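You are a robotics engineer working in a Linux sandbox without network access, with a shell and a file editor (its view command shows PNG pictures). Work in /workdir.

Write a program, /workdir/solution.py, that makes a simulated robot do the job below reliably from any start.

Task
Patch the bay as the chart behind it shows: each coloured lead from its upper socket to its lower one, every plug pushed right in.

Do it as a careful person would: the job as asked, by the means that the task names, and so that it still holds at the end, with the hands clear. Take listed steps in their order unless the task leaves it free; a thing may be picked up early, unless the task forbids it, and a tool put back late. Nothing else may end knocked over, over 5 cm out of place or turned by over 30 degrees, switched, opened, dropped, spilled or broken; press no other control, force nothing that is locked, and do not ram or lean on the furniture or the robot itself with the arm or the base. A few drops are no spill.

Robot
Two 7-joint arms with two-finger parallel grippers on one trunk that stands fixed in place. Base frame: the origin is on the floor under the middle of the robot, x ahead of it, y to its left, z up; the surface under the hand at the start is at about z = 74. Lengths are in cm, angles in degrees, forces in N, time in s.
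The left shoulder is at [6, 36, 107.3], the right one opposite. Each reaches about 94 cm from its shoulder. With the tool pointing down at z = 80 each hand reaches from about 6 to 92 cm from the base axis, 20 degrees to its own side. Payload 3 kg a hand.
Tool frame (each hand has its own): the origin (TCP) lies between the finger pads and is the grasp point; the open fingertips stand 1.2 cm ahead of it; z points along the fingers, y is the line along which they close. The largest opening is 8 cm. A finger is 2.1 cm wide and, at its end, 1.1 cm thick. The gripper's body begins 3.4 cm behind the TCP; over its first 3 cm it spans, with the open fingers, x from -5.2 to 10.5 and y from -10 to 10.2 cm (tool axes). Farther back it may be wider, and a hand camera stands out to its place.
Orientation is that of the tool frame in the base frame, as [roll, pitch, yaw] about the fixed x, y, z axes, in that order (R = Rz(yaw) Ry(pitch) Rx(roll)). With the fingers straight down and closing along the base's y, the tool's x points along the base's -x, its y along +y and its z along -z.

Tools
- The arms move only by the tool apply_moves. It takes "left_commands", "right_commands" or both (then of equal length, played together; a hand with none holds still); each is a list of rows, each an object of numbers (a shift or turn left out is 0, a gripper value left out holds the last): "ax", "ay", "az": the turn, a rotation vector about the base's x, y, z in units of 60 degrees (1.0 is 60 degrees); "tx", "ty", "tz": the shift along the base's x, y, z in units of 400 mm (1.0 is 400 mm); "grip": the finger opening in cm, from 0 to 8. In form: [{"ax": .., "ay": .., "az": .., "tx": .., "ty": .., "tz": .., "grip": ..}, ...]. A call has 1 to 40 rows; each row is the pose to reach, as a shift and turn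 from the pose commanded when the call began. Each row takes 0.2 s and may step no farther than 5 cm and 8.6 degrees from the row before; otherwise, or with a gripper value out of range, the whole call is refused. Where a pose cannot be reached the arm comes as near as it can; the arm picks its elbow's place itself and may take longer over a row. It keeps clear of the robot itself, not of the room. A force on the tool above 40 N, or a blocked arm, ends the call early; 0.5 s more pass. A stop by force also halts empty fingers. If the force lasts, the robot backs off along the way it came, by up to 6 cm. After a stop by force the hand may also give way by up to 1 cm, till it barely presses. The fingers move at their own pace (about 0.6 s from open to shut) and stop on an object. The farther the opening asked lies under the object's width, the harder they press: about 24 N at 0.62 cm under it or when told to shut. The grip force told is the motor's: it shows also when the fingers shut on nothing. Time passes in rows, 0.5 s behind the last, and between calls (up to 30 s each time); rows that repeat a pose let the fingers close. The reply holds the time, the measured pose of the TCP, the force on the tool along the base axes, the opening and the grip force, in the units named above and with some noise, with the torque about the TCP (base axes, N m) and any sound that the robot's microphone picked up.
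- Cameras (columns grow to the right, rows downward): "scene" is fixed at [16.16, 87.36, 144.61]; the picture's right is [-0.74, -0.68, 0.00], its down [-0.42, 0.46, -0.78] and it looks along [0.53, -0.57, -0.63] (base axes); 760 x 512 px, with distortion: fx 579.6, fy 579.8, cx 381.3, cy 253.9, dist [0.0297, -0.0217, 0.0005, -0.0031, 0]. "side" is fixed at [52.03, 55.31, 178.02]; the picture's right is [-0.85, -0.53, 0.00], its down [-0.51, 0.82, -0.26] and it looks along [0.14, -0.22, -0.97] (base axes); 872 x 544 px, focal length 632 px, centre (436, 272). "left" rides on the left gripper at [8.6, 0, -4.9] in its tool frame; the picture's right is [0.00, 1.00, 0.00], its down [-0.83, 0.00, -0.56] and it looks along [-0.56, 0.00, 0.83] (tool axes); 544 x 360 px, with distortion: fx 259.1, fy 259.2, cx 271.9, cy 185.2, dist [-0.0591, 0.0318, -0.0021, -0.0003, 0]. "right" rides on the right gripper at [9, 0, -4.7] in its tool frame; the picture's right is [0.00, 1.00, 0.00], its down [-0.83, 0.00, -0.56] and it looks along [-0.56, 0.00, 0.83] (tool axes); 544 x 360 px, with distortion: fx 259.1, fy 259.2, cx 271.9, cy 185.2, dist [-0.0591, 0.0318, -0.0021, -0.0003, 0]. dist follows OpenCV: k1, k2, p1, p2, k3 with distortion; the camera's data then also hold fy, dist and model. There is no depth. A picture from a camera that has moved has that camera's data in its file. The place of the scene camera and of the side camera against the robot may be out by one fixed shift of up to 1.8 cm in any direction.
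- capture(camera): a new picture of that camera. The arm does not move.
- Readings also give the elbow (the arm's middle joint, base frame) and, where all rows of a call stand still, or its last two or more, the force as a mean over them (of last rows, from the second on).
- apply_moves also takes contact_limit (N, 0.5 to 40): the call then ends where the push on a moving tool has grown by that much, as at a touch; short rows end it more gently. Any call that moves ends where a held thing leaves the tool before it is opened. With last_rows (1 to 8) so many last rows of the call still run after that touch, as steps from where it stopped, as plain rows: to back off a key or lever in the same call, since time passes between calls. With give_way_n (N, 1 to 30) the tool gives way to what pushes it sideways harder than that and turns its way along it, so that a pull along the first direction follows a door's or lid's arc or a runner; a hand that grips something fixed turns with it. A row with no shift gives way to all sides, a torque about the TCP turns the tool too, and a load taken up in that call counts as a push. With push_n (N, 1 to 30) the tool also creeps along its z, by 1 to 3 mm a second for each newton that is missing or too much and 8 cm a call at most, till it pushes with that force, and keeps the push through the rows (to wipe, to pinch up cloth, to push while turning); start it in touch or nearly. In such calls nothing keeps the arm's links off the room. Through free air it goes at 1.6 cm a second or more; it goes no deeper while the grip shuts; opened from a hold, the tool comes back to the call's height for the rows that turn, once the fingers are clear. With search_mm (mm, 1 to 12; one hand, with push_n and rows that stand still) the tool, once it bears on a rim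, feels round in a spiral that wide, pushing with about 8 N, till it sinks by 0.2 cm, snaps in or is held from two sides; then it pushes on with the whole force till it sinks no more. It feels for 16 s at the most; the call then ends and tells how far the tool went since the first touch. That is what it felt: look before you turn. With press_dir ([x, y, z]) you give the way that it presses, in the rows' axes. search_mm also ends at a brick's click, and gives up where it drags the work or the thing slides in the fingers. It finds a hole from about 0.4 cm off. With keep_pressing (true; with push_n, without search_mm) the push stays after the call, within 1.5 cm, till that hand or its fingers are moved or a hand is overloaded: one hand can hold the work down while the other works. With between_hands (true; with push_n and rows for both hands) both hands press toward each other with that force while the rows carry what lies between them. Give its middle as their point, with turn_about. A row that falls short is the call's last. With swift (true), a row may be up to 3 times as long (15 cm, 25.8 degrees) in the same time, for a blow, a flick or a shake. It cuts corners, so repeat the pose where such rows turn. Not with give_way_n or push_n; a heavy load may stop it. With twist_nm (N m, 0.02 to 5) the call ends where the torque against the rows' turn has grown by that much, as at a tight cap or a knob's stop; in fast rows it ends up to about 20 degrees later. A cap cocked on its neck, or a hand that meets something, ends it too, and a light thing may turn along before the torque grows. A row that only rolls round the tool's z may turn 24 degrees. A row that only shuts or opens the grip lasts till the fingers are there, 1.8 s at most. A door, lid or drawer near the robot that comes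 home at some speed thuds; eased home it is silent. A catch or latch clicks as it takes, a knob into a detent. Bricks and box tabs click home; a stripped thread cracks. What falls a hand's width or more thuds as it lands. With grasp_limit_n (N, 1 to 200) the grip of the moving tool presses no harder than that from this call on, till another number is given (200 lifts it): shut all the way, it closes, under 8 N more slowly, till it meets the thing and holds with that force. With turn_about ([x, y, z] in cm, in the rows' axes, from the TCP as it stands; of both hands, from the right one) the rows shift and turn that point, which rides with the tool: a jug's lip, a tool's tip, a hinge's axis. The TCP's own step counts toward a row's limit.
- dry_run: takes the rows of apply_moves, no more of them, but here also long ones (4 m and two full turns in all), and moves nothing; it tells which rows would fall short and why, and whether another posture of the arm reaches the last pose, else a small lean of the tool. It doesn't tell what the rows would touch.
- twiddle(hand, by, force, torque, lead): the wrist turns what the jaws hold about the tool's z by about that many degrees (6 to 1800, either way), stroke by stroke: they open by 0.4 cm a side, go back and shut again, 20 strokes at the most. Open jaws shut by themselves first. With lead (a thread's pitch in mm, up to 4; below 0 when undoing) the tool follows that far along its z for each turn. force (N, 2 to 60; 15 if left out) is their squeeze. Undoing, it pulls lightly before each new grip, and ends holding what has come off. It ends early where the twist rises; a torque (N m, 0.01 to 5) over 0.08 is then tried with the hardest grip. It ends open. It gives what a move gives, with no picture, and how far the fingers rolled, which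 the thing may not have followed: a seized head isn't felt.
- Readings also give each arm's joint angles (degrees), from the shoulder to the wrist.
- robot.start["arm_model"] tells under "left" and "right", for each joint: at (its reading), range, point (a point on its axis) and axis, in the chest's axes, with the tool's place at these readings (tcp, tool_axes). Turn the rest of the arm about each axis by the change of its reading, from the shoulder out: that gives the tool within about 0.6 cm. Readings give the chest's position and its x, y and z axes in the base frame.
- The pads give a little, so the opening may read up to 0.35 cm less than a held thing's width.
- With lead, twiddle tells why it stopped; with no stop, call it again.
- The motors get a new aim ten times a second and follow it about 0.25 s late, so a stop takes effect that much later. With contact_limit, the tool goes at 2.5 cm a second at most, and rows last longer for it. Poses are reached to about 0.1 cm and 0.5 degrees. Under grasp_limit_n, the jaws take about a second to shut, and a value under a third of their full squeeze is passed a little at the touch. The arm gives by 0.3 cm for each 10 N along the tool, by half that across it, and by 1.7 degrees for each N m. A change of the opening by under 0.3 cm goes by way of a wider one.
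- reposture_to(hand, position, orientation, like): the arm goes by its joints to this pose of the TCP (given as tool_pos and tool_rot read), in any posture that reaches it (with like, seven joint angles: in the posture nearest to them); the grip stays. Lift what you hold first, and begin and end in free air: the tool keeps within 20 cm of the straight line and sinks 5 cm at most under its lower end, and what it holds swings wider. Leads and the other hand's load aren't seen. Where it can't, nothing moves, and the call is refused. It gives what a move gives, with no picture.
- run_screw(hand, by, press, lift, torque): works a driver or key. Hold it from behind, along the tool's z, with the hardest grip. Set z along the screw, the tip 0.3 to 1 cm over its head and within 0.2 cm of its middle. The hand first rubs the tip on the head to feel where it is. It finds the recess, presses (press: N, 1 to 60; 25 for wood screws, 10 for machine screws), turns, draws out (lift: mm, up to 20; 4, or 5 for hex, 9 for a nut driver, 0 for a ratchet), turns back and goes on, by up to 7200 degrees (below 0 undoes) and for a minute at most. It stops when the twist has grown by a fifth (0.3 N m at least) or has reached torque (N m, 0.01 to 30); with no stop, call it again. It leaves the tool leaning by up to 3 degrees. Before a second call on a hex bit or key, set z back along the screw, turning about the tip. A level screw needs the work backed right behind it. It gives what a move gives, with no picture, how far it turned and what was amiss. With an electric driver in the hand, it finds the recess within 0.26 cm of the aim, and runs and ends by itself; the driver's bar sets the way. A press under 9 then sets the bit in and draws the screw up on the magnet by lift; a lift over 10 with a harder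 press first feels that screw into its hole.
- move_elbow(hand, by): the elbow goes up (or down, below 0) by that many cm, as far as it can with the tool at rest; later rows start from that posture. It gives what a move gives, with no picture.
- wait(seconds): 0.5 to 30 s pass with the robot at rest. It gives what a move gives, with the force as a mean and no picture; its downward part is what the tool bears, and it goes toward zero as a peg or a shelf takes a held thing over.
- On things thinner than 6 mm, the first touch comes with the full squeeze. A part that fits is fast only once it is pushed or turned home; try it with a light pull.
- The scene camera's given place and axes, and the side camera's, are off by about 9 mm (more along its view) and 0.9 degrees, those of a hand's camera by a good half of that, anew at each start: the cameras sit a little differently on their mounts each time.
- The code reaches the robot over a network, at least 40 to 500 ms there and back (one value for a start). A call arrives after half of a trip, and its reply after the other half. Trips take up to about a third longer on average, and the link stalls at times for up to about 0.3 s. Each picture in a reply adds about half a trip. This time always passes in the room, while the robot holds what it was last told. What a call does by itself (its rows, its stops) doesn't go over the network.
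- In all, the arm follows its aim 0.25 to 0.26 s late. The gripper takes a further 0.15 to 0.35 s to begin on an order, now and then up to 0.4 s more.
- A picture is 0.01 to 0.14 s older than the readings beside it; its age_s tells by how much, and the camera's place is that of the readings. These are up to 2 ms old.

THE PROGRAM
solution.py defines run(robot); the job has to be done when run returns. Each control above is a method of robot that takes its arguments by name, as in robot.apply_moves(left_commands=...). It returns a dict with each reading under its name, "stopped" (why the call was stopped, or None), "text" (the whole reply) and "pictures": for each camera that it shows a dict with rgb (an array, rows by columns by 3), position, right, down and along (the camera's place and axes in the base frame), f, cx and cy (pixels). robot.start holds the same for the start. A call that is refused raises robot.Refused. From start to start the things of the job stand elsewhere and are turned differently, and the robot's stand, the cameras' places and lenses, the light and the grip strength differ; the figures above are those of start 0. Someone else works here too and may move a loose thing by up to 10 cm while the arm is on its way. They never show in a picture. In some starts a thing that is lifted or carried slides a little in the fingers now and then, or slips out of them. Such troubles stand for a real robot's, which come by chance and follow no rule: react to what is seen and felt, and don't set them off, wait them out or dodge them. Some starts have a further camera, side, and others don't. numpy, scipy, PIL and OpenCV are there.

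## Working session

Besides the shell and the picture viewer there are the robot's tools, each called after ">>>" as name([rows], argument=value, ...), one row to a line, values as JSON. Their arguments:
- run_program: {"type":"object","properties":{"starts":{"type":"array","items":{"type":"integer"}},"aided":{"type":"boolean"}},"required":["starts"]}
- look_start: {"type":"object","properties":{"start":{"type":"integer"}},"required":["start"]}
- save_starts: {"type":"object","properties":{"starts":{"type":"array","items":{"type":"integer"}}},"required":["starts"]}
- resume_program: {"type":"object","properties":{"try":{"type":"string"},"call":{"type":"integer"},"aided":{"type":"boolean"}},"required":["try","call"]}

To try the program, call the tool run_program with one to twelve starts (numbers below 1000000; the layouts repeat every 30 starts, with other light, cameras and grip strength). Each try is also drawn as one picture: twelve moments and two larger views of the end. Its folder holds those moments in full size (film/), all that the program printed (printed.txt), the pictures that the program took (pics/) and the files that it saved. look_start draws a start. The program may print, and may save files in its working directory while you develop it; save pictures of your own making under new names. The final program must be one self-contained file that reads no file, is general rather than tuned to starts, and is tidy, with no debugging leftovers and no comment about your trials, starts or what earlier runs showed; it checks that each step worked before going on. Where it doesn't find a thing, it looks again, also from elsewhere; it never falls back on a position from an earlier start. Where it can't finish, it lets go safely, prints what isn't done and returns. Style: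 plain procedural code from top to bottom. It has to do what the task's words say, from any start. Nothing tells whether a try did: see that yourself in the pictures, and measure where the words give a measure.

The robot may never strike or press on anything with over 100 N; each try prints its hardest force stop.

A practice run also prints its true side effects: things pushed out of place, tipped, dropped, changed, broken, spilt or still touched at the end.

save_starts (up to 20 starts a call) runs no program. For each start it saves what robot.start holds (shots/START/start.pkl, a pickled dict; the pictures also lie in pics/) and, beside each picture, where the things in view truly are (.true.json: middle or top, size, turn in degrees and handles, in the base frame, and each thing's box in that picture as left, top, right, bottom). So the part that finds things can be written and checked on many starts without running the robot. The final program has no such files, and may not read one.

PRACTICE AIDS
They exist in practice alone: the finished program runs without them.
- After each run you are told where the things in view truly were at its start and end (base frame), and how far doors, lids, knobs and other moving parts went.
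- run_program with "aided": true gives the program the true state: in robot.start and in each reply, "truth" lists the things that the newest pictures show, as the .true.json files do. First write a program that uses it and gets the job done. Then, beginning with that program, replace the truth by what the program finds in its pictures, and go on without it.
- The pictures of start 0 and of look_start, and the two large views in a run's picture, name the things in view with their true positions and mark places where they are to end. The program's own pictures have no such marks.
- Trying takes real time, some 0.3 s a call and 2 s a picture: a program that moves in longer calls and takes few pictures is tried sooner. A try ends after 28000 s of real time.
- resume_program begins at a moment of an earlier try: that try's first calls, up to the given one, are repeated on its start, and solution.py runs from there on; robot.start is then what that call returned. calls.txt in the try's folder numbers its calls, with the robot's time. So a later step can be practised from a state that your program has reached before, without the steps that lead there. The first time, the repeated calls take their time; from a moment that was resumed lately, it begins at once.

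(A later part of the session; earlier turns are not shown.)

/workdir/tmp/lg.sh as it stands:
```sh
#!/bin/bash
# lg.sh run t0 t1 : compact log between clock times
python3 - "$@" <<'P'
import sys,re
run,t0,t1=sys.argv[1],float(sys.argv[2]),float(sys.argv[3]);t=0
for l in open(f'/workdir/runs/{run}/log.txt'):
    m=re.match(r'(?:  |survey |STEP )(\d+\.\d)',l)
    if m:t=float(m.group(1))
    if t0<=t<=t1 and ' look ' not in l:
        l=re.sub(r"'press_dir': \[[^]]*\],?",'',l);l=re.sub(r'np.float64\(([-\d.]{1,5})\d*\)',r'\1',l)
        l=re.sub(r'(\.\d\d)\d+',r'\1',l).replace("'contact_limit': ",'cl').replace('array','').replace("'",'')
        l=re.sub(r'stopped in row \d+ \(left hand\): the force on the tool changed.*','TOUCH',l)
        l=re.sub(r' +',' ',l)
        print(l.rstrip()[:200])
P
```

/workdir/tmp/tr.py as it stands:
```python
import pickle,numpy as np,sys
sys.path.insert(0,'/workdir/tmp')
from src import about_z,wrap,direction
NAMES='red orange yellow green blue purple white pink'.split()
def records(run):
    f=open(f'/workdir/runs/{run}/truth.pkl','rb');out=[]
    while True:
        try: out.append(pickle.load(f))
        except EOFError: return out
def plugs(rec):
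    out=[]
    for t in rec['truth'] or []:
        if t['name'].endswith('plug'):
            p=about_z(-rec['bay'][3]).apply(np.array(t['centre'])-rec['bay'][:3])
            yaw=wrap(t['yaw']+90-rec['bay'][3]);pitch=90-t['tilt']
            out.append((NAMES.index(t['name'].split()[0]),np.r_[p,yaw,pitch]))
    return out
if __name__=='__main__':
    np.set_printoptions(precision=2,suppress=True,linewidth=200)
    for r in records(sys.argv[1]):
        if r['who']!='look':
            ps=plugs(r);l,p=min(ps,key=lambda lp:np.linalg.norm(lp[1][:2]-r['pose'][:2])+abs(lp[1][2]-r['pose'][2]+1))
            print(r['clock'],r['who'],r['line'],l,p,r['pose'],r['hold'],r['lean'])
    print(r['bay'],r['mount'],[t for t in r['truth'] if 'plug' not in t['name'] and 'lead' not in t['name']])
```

View /workdir/tmp/v.png

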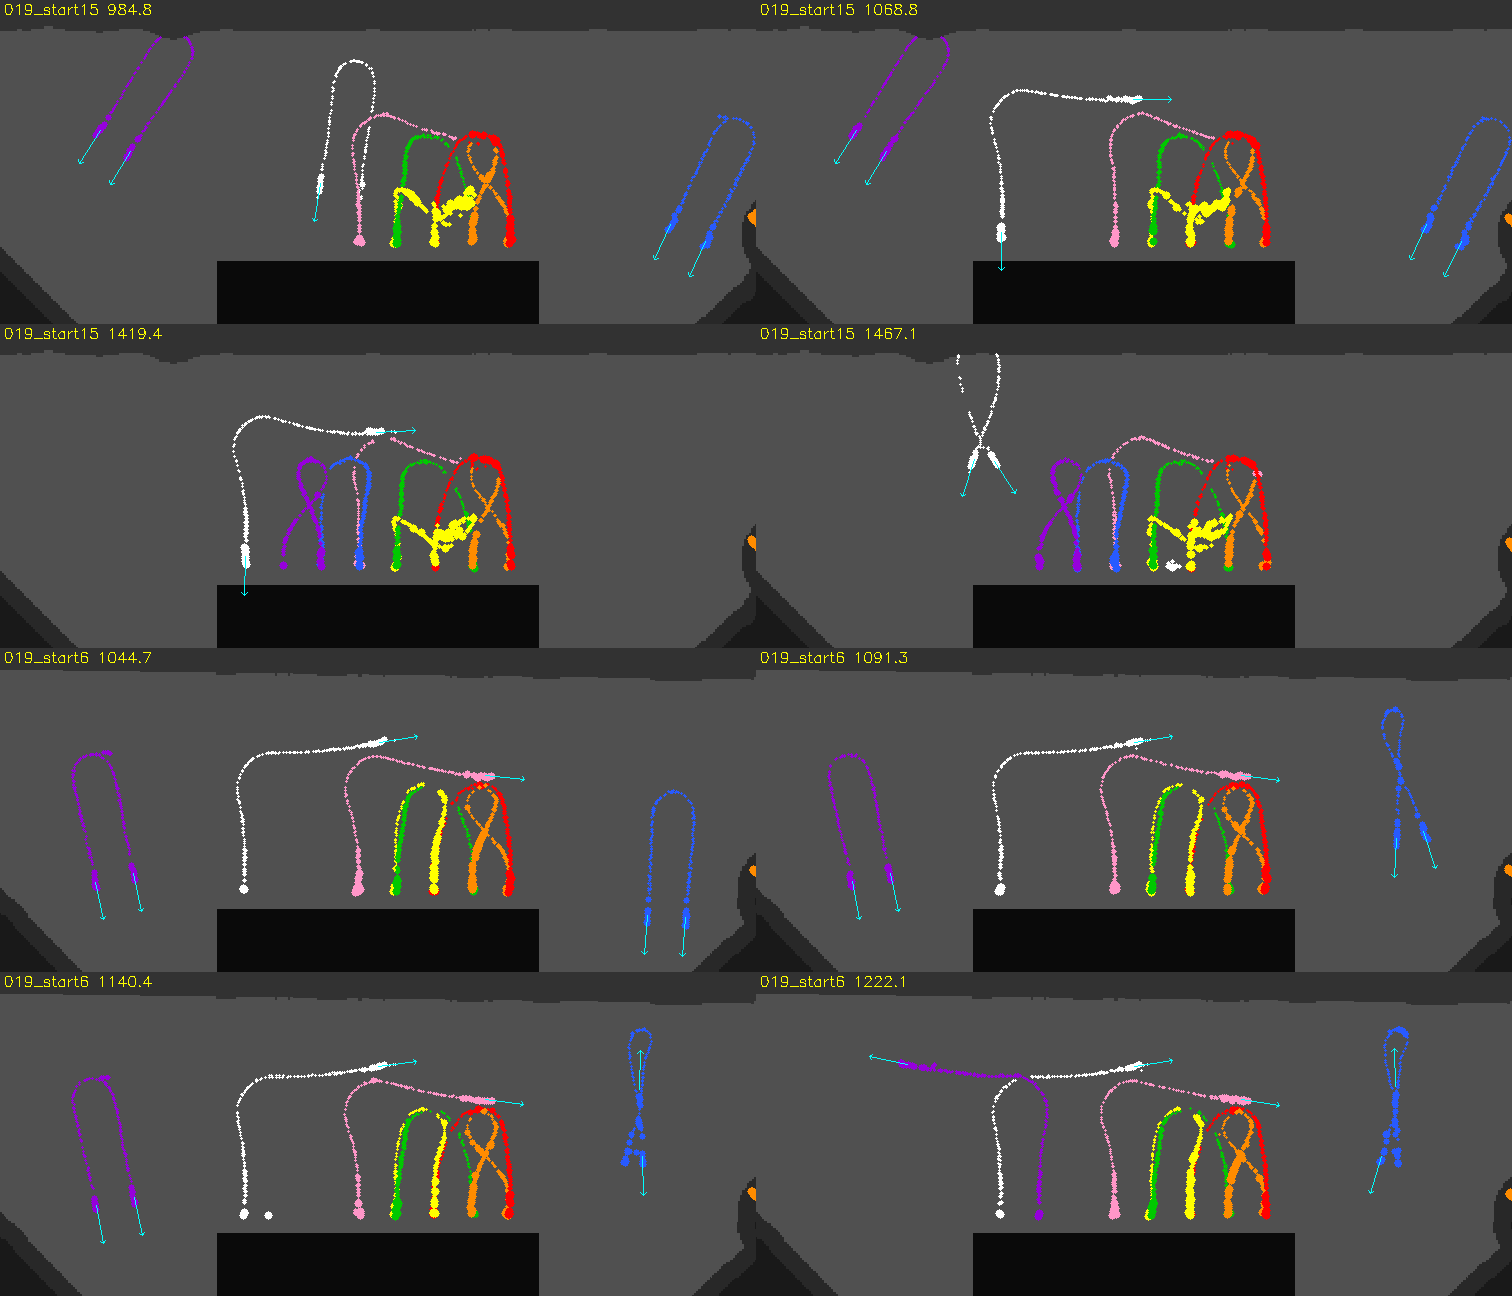

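```bash
cd /workdir; python3 tmp/tr2.py 019_start26 019_start7 019_start19 019_start2 019_start20 019_start6 019_start15 019_start5 019_start3| awk '{d=$NF} /^019/ || d<0.7 || d=="None"' | cut -c1-150; tmp/lg.sh 019_start21 535 590 | grep -v "^ plug\|hover\|withdraw" | cut -c1-250; grep -ho "heard[^.]*\|thud\|clatter\|left the tool[^;]*\|held thing[^;]*" runs/019_*/log.txt | sort | uniq -c; awk '/^  [0-9]/{print $NF}' runs/019_*/log.txt | grep -v "[0-9}]" | sort | uniq -c
```

```text
019_start26
   346 s9  l1 true (-20.7 1.5 0.65 -107 9) z,p est 0.94 -3 sur 0.97 0 | (0.0 -0.2 -0.11 0 7) (0.2 0.0 0.16 1 -4) (0.2 -0.0 0.05 -0 1) 0.
   578 s8  l0 true (-18.8 21.4 0.69 99 0) z,p est 0.74 -1 sur 0.84 -0 | (0.0 0.2 0.26 -0 -4) (0.3 -0.0 0.30 1 -9) (0.1 -0.1 0.75 3 -17) 0.02
   746 s8  l0 true (-2.0 14.7 7.01 -0 -1) z,p est 7.01 1 sur 7.20 9 | (0.2 -0.0 0.00 0 -2) - - None
019_start7
   404 s9  l1 true (-3.2 10.5 6.71 4 -8) z,p est 6.46 5 sur 6.48 5 | (0.1 -0.1 0.25 4 -13) - - None
   460 s9  l1 true (-17.3 28.9 0.88 97 7) z,p est 1.13 -1 sur 0.99 1 | (0.0 0.0 -0.25 3 8) (-0.1 -0.0 -0.18 3 7) (-0.0 -0.1 -0.08 1 -0) 0.3
   892 s11 l3 true (-20.7 -1.2 0.69 -112 0) z,p est 0.73 -0 sur 0.78 -0 | (-0.0 -0.3 0.35 1 -4) (0.3 -0.0 0.28 0 -4) (0.3 -0.0 0.26 -0 -0) -0.04
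019_start19
   341 s9  l1 true (-20.2 1.5 0.92 -107 4) z,p est 1.00 -0 sur 1.08 0 | (0.0 0.0 -0.16 1 3) (-0.0 -0.0 -0.15 0 3) (-0.1 -0.0 -0.08 -0 -3) 0.19
   831 s11 l3 true (-18.8 26.5 0.94 105 3) z,p est 1.04 -0 sur 1.02 0 | (0.0 0.1 -0.10 0 3) (0.2 0.1 -0.04 0 3) (0.2 -0.0 -0.09 -1 3) 0.12
   911 s8  l0 true (-17.9 15.7 0.59 93 6) z,p est 0.95 -4 sur 1.02 -1 | (0.0 -0.1 -0.29 -0 12) (-0.1 -0.0 -0.26 0 4) (-0.1 0.0 0.02 1 2) 0.29
  1166 s12 l4 true (-20.1 -19.3 0.58 -104 7) z,p est 0.81 -3 sur 0.91 -2 | (-0.0 -0.1 -0.05 -2 2) (0.1 0.0 -0.11 -2 2) (0.0 -0.0 0.08 -1 1) 0.32
019_start2
   664 s11 l3 true (-19.2 -5.7 1.21 -108 -5) z,p est 0.92 0 sur 0.94 0 | (-0.1 -0.3 0.29 -1 -5) (0.2 0.0 0.24 -1 -5) (0.2 0.0 0.03 0 9) -0.04
   728 s7  l6 true - z,p est 0.53 -3 sur 0.70 -0 | - - - 0.28
019_start20
   308 s9  l1 true (-18.9 30.2 0.69 100 0) z,p est 0.70 0 sur 0.72 0 | (-0.1 0.1 -0.01 -0 0) (0.1 0.0 -0.04 -0 -0) (0.1 -0.1 -0.03 0 1) 0.31
   579 s8  l0 true (-18.9 22.5 0.61 90 5) z,p est 0.74 -0 sur 0.80 0 | (-0.0 0.1 0.03 -1 4) (0.1 -0.0 -0.05 0 4) (0.1 -0.0 0.10 0 -2) 0.27
   645 s10 l2 true (-19.8 15.2 0.69 106 0) z,p est 0.76 -0 sur 0.88 0 | - - - None
   932 s7  l6 true - z,p est 0.60 -5 sur 0.71 -0 | - - - 0.12
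019_start6
   216 s1  l3 true (-7.5 -10.8 0.68 -0 0) z,p est 0.68 -0 sur 0.71 0 | (0.1 -0.0 -0.02 1 0) (0.2 0.0 -0.06 1 -1) (0.1 0.0 -0.08 -0 3) 0.03
   301 s9  l1 true (-18.1 30.0 0.68 96 0) z,p est 0.73 -0 sur 0.72 0 | (-0.0 -0.0 -0.03 1 1) (-0.0 -0.0 0.03 0 0) (-0.1 -0.0 0.03 -1 2) 0.34
   608 s8  l0 true (-19.0 21.7 0.62 84 4) z,p est 0.80 -0 sur 0.89 -0 | (-0.0 -0.1 0.00 0 5) (-0.1 0.0 -0.03 0 5) (-0.0 0.0 0.06 0 -1) 0.23
   675 s10 l2 true (-20.7 16.3 0.68 109 0) z,p est 0.79 -0 sur 0.83 -0 | - - - None
   722 s10 l2 true (-20.8 16.2 0.68 111 0) z,p est 0.77 0 sur 0.77 -0 | - - - None
   897 s10 l2 true (-15.6 14.6 0.63 109 10) z,p est 1.10 -7 sur 1.15 -1 | (0.1 -0.0 -0.22 6 20) (-0.0 -0.1 0.03 3 6) (-0.1 0.0 0.20 1 -6) 0.23
019_start15
   621 s10 l2 true (-20.9 16.5 0.67 107 0) z,p est 0.74 -0 sur 0.82 -1 | - - - None
   666 s10 l2 true (-21.0 16.4 0.67 109 0) z,p est 0.77 -0 sur 0.82 -0 | - - - None
   985 s7  l6 true - z,p est 0.49 -2 sur 0.68 -0 | - - - 0.18
019_start5
   724 s7  l6 true - z,p est 0.64 -5 sur 0.73 -2 | - - - 0.2
  1075 s13 l5 true - z,p est 0.92 -0 sur 0.99 -1 | - - - 0.22
019_start3
   775 s7  l6 true - z,p est 0.64 -4 sur 0.72 -1 | - - - 0.24
  1278 s15 l7 true - z,p est 0.77 -0 sur 0.93 0 | - - - 0.13
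 close [-13.26 37.9 0.94 -8.71 6.69] [-0. -0.1 0.16 -4.15 6.36] 0.93
 541.4 move feel [-14.51 38.03 1.78 3.7 32.7 ] [-0.5, -0.4, 0.1] 2.97 0.0 {cl5}
 543.0 set_grip take_plug [-14.52 38.04 1.79 3.2 32.7 ] [0.1, -0.2, 0.1] 1.23 33.1
 558.7 move feel [-14.45 30.57 35.5 3.2 32.7 ] [-0.6, 0.4, -0.8] 1.23 32.5 {cl5}
 560.5 move feel [-14.6 29.91 37. 3.2 32.7 ] [0.2, -0.2, -0.5] 1.23 33.6 {cl5}
 566.3 move carry_lead [-15.6 1.7 37.03 0.79 27.6 ] [0.0, 0.2, -0.4] 1.23 33.4
 568.7 move carry_lead [-15.91 -6.56 36.96 -0.04 26.1 ] [0.3, 0.1, 0.6] 1.23 32.9
 578.5 move carry_lead [-9.75 4.9 14.7 0.01 26.1 ] [0.8, -0.4, -0.4] 1.23 33.0
 581.1 move carry_lead [-6.72 10.63 10.88 0.41 25.9 ] [0.1, 0.1, -0.3] 1.23 33.0
 583.8 move feel [-6.8 10.51 7.42 -0.19 26. ] [0.5, -0.2, -1.2] 0.0 25.5 {cl6} stopped in row 9 (left hand): the held thing left the tool; the commanded pose is now the measured one
 585.4 set_grip fill [-6.81 10.51 7.32 -0.19 25.9 ] [0.0, 0.0, -0.1] 2.99 0.1
RESULT False
      1 held thing left the tool
    244 got
     54 one
    177 snap
```

```bash
cd /workdir; wc -l tmp/src.py; sed -n 1,330p tmp/src.py
```

```text
1074 tmp/src.py
"""Patch the bay as its chart shows, with the left hand and its camera.

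Lengths are in cm and angles in degrees. Once the bay is found, places are given in its frame:
the origin is on the table under the middle of its face, x points into it, y left and z up.
A hand pose is (x, y, z, yaw, tilt); with a positive tilt the fingers lean forward.
A plug pose is (x, y, z, yaw, pitch), taken at the middle of the barrel.
"""
import functools
import itertools
import pickle, sys  #DBG
from types import SimpleNamespace

import cv2
import numpy as np
from scipy import ndimage
from scipy.optimize import least_squares, linear_sum_assignment
from scipy.sparse.csgraph import connected_components, dijkstra
from scipy.spatial.distance import cdist
from scipy.spatial.transform import Rotation

# The bay: sockets 0 to 7 are the lower row from left to right, 8 to 15 the upper row.
COLUMNS, SPACING, BAY_HALF_WIDTH, BAY_HEIGHT = 8, 4.2, 17.8, 10
SOCKETS = np.array([(0, (3.5 - column) * SPACING, z) for z in (2.8, 7.0) for column in range(COLUMNS)])

# A plug: the pin, the barrel that is held, and the thinner relief where the cable leaves.
PIN, BARREL, RELIEF, RADIUS = 3.0, 2.6, 1.0, 0.7
TIP = BARREL / 2 + PIN
LEAD = 32.5  # from the middle of one barrel to that of the other

# The hand: its camera in the tool frame, and the TCP's x where the fingertips have a plug home.
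CAMERA = np.array([8.6, 0, -4.9])
PUSH_TILT, HOME = 27, -4.02

# Camera places and tilts that cover the table, and the grid on which it is mapped.
STATIONS = [((-25, 28, 32), -6), ((-20, 14, 32), -14), ((-25, 0, 32), -6), ((-20, -14, 32), -14),
            ((-25, -28, 32), -6)]
CELL, MAP_CORNER, MAP_SHAPE = 0.25, np.array([-50, -70]), (300, 560)

UP = np.array([0, 0, 1.0])
rng = np.random.default_rng(0)
np.set_printoptions(precision=2, suppress=True, linewidth=200)  #DBG
def LOG(*a):  #DBG
    with open('log.txt', 'a') as f: print(*a, file=f)  #DBG
def TRUTH(job, r):  #DBG
    with open('truth.pkl', 'ab') as f: pickle.dump(dict(clock=job.reply['clock'], who=sys._getframe(2).f_code.co_name, line=sys._getframe(2).f_lineno, truth=r.get('truth'), bay=job.bay, mount=job.mount, pose=job.pose, hold=getattr(job, 'hold', None), lean=getattr(job, 'lean', None), position=r['pictures']['left']['position']), f)  #DBG
def SAVE(job, name):  #DBG
    pickle.dump({k: v for k, v in vars(job).items() if k not in ('robot', 'reply', 'views', 'maps')}, open(name + '.pkl', 'wb'))  #DBG


# ---------------------------------------------------------------- geometry

def wrap(angle):
    return (angle + 180) % 360 - 180


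def direction(yaw, pitch=0):
    yaw, pitch = np.broadcast_arrays(np.radians(yaw), np.radians(pitch))
    return np.stack([np.cos(yaw) * np.cos(pitch), np.sin(yaw) * np.cos(pitch), np.sin(pitch)], -1)


def about_z(yaw):
    return Rotation.from_euler('z', yaw, degrees=True)


def turn_of(pose):
    return Rotation.from_euler('ZY', [pose[3], 180 - pose[4]], degrees=True)


def hand_pose(position, yaw, tilt):
    """A hand pose with its yaw put into the range that the wrist can turn through."""
    return np.r_[position, wrap(yaw + 35) - 35, tilt]


def shifted(pose, shift):
    return pose + np.r_[shift, 0, 0]


def disc(diameter):
    size = int(diameter) | 1
    return cv2.getStructuringElement(cv2.MORPH_ELLIPSE, (size, size))


# ---------------------------------------------------------------- moving

def take_reading(job, reply):
    to_bay = about_z(-job.bay[3])
    job.reply = reply
    job.turn = to_bay * Rotation.from_euler('xyz', reply['left_tool_rot'], degrees=True)
    yaw, _, pitch = job.turn.as_euler('ZXY', degrees=True)
    position = to_bay.apply(reply['left_tool_pos'] - job.bay[:3])
    job.pose = np.r_[position, job.pose[3] + wrap(yaw - job.pose[3]), wrap(180 - pitch)]


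def row(job, shift=(0, 0, 0), turn=(0, 0, 0), **grip):
    shift, turn = about_z(job.bay[3]).apply(np.array([shift, turn], float))
    return dict(zip(('tx', 'ty', 'tz', 'ax', 'ay', 'az'), np.r_[shift / 40, turn / 60].tolist()), **grip)


def play(job, rows, **options):
    take_reading(job, job.robot.apply_moves(left_commands=rows, **options))
    r = job.reply; LOG(' ', r['clock'], sys._getframe(1).f_code.co_name, sys._getframe(2).f_code.co_name, job.pose, r['left_wrist_force'], r['left_opening'], r['left_grip_force'], options or '', r['stopped'] or '', r.get('heard', ''))  #DBG
    return not job.reply['stopped']


def move(job, *poses, step=3.5, grip=None, **options):
    """Move in straight lines through the poses; true if the last one was reached."""
    path, last = [], job.pose
    for pose in poses:
        count = max(np.linalg.norm(pose[:3] - last[:3]) / step, np.linalg.norm(pose[3:] - last[3:]) / 7)
        path += list(np.linspace(last, pose, int(count) + 2)[1:])
        last = pose
    fingers = {} if grip is None else {'grip': grip}
    for first in range(0, len(path), 24):
        part = path[first:first + 24]
        rows = [row(job, pose[:3] - job.pose[:3], (turn_of(pose) * job.turn.inv()).as_rotvec(degrees=True), **fingers)
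                for pose in part]
        if not play(job, rows, **options):
            return False
        if np.linalg.norm(job.pose[:3] - part[-1][:3]) > 0.8 or np.linalg.norm(job.pose[3:] - part[-1][3:]) > 1.5:
            LOG('  short of', part[-1])  #DBG
            return False
    return True


def feel(job, *poses, limit=6, step=0.4):
    """Move slowly, and stop at a touch."""
    return move(job, *poses, step=step, contact_limit=limit)


def carry(job, *poses):
    """Move with a lead in the hand, and stop if it catches: a hard pull would shift the bay."""
    return feel(job, *poses, limit=5, step=1.5)


def set_grip(job, opening):
    play(job, [row(job, grip=opening)])
    return job.reply['left_opening']


def withdraw(job):
    """Take the empty hand straight up out of the leads, and then back from the bay."""
    low = job.pose
    if low[2] < 20:
        high = np.r_[min(low[0], -9), np.clip(low[1], -30, 30), 22, low[3:]]
        move(job, np.r_[low[:2], max(low[2], 12), low[3:]], high, step=2.5)


# ---------------------------------------------------------------- pictures

def capture(job):
    r = job.robot.capture(camera='left'); TRUTH(job, r); return r['pictures']['left']  #DBG
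    return job.robot.capture(camera='left')['pictures']['left']


def camera_at(eye, yaw, tilt):
    pose = hand_pose(eye, yaw, tilt)
    return shifted(pose, -turn_of(pose).apply(CAMERA))


def look(job, eye, yaw, tilt):
    pose = camera_at(eye, yaw, tilt)
    move(job, pose, pose, grip=8)
    return capture(job)


def placed(view, bay, mount):
    """The view in the bay's frame, corrected for how the camera sits on its mount."""
    axes = np.column_stack([view['right'], view['down'], view['along']])
    to_bay = about_z(-bay[3]).as_matrix()
    right, down, along = (to_bay @ axes @ Rotation.from_rotvec(mount[3:], degrees=True).as_matrix()).T
    position = to_bay @ (view['position'] + axes @ mount[:3] - bay[:3])
    return dict(view, position=position, right=right, down=down, along=along)


def project(view, points):
    offset = points - view['position']
    depth = np.maximum(offset @ view['along'], 1e-3)
    x, y = offset @ view['right'] / depth, offset @ view['down'] / depth
    k1, k2, p1, p2, k3 = view['dist']
    r = np.minimum(x * x + y * y, 2.5)
    gain = 1 + r * (k1 + r * (k2 + r * k3))
    return np.stack([view['cx'] + view['f'] * (x * gain + 2 * p1 * x * y + p2 * (r + 2 * x * x)),
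                     view['cy'] + view['fy'] * (y * gain + p1 * (r + 2 * y * y) + 2 * p2 * x * y)], -1)


def rays(view, pixels):
    lens = np.array([[view['f'], 0, view['cx']], [0, view['fy'], view['cy']], [0, 0, 1.0]])
    flat = cv2.undistortPoints(np.array(pixels, float)[:, None], lens, np.array(view['dist'], float))[:, 0]
    return flat[:, :1] * view['right'] + flat[:, 1:] * view['down'] + view['along']


def in_sight(view, pixels, margin=3):
    """Which pixels lie in the picture and are not hidden by the open fingers."""
    height, width = view['rgb'].shape[:2]
    u, v = pixels[..., 0], pixels[..., 1]
    fingers = (v > view['cy'] + 0.27 * view['f'] - margin) & (abs(u - view['cx']) > 0.3 * view['f'] - margin)
    return (u > margin) & (u < width - margin) & (v > margin) & (v < height - margin) & ~fingers


def sample(image, pixels):
    return cv2.remap(image, pixels.astype(np.float32), None, cv2.INTER_LINEAR)


def match(image, template):
    """The correlation with the template about each pixel; the grain keeps blank areas near zero."""
    grainy = (image + rng.normal(size=image.shape)).astype(np.float32)
    return np.pad(cv2.matchTemplate(grainy, template.astype(np.float32), cv2.TM_CCOEFF_NORMED), len(template) // 2)


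def peaks(image, size, least):
    return np.nonzero((image == ndimage.maximum_filter(image, size)) & (image > least))


# ---------------------------------------------------------------- the bay, the chart and the room

def nut_map(view, half_width, low, high, cell, scales=(1,)):
    """Flatten the view on the plane of the bay's face; tell how much each place looks like a socket."""
    y, z = np.meshgrid(np.arange(-half_width, half_width, cell), np.arange(low, high, cell))
    places = np.stack([0 * y, y, z], -1)
    flat = sample(view['rgb'].min(2).astype(np.float32), project(view, places))
    scores = []
    for scale in scales:
        half = int(1.15 * scale / cell)
        u, v = abs(np.mgrid[-half:half + 1, -half:half + 1]) * cell / scale
        inside = np.minimum(0.76 - np.maximum(u, u / 2 + 0.866 * v), np.hypot(u, v) - 0.38)
        scores.append(match(flat, np.clip(0.5 + inside / 0.2, 0, 1)))
    return np.max(scores, 0), places


def rough_bay(picture):
    """The bay's place and yaw from one picture, by laying its pattern over what looks like sockets."""
    guess = np.r_[picture['position'] + (28, 0, -26), 0]
    view = placed(picture, guess, np.zeros(6))
    scores, places = nut_map(view, 35, -8, 18, 0.1, (0.75, 0.87, 1, 1.15, 1.33))
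    nuts = places[peaks(scores, 11, 0.55)]
    marks = np.ones(view['rgb'].shape[:2], np.uint8)
    for pixel in project(view, nuts).round().astype(int).tolist():
        cv2.circle(marks, pixel, 0, 0)
    closeness = np.exp(-(cv2.distanceTransform(marks, cv2.DIST_L2, 3) / 3) ** 2)
    most, bay = 10, None
    for nut, yaw in itertools.product(nuts, range(-30, 31, 2)):
        pattern = about_z(yaw).apply(SOCKETS)
        origins = view['position'] + np.arange(0.7, 1.4, 0.01)[:, None] * (nut - view['position']) - pattern[11]
        hits = sample(closeness, project(view, origins[:, None] + pattern)).sum(1)
        if hits.max() > most:
            most, bay = hits.max(), guess + np.r_[origins[hits.argmax()], yaw]
    return bay


def open_sockets(view, reach):
    """The pixel of each empty socket that shows within reach of where it is expected."""
    cell, found = 0.05, {}
    scores, places = nut_map(view, BAY_HALF_WIDTH + 2, -1, 11, cell)
    for socket, place in enumerate(SOCKETS):
        near = np.where(np.linalg.norm(places - place, axis=-1) < reach, scores, -1)
        i, j = np.unravel_index(near.argmax(), near.shape)
        if scores[i, j] > 0.75 and scores[i, j] == scores[i - 1:i + 2, j - 1:j + 2].max():
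            fine = [(a - c) / (a - 2 * b + c) / 2 for a, b, c in (scores[i, j - 1:j + 2], scores[i - 1:i + 2, j])]
            found[socket] = project(view, places[i, j] + cell * np.r_[0, fine])
    return found


def calibrate(job, pictures):
    """Fit the bay's place and the camera's mount to the sockets seen; true if they agree."""
    def errors(x, sightings):
        misses = [project(placed(picture, x[:4], x[4:]), SOCKETS[list(seen)]) - list(seen.values())
                  for picture, seen in zip(pictures, sightings) if seen]
        return np.concatenate([miss.ravel() / 0.2 for miss in misses] + [x[4:] / 0.5])

    x = np.r_[job.bay, job.mount]
    for reach in (1.9, 1.9, 0.6):
        sightings = [open_sockets(placed(picture, x[:4], x[4:]), reach) for picture in pictures]
        fit = least_squares(errors, x, loss='soft_l1', args=(sightings,))
        x = fit.x
    LOG('cal', x, [len(s) for s in sightings], np.median(abs(fit.fun)))  #DBG
    if sum(len(seen) >= 8 for seen in sightings) < 4 or np.median(abs(fit.fun)) > 2:
        return False
    job.bay, job.mount = x[:4], x[4:]
    take_reading(job, job.reply)
    return True


def find_bay(job):
    for aside, height in ((0, 100), (-12, 104), (12, 104), (0, 96)):
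        job.bay = np.zeros(4)
        take_reading(job, job.reply)
        pictures = [look(job, job.shoulder + (48, aside, 0) + height * UP, 0, 15)]
        bay = rough_bay(pictures[0])
        if bay is None:
            continue
        job.bay = bay
        take_reading(job, job.reply)
        for eye, yaw, tilt in (((-20, 0, 14), 0, 32), ((-17, 14, 18), -38, 10), ((-17, -14, 18), 38, 10),
                               ((-15, 0, 22), 0, -10)):
            pictures.append(look(job, eye, yaw, tilt))
        if calibrate(job, pictures):
            return True
    return False


def chart_in(view):
    """For each upper column of the chart its lower column and its colour, or None."""
    bright = cv2.GaussianBlur(view['rgb'].max(2).astype(np.float32), (0, 0), 0.8)
    scores = []
    for radius in (4.5, 5.5, 7, 8.5, 10):
        half = int(1.5 * radius)
        scores.append(match(bright, np.clip(radius + 0.5 - np.hypot(*np.mgrid[-half:half + 1, -half:half + 1]), 0, 1)))
    scores = np.max(scores, 0)
    i, j = peaks(scores, 9, 0.7)
    if len(i) < 2 * COLUMNS:
        return None
    sight = rays(view, np.c_[j, i])
    dots = sight[:, 1:] / sight[:, :1]
    colours = cv2.blur(view['rgb'].astype(np.float32), (5, 5))[i, j]
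    rows = []
    for left, right in itertools.permutations(dots, 2):
        width, rise = left - right
        if width > max(0.2, 3 * abs(rise)):
            off = cdist(np.linspace(left, right, COLUMNS), dots)
            if off.min(1).max() < 0.04 * width:
                rows.append(off.argmin(1))
    rows.sort(key=lambda dot: -scores[i[dot], j[dot]].sum())
    for pair in itertools.combinations(rows, 2):
        lower, upper = sorted(pair, key=lambda dot: dots[dot, 1].mean())
        unlike = cdist(np.log(colours[upper] + 20), np.log(colours[lower] + 20))
        columns = linear_sum_assignment(unlike)[1]
        if not set(lower) & set(upper) and (unlike.argmin(1) == columns).all() and unlike.min(1).max() < 0.6:
            return columns, (colours[upper] + colours[lower[columns]]) / 2
    return None
```

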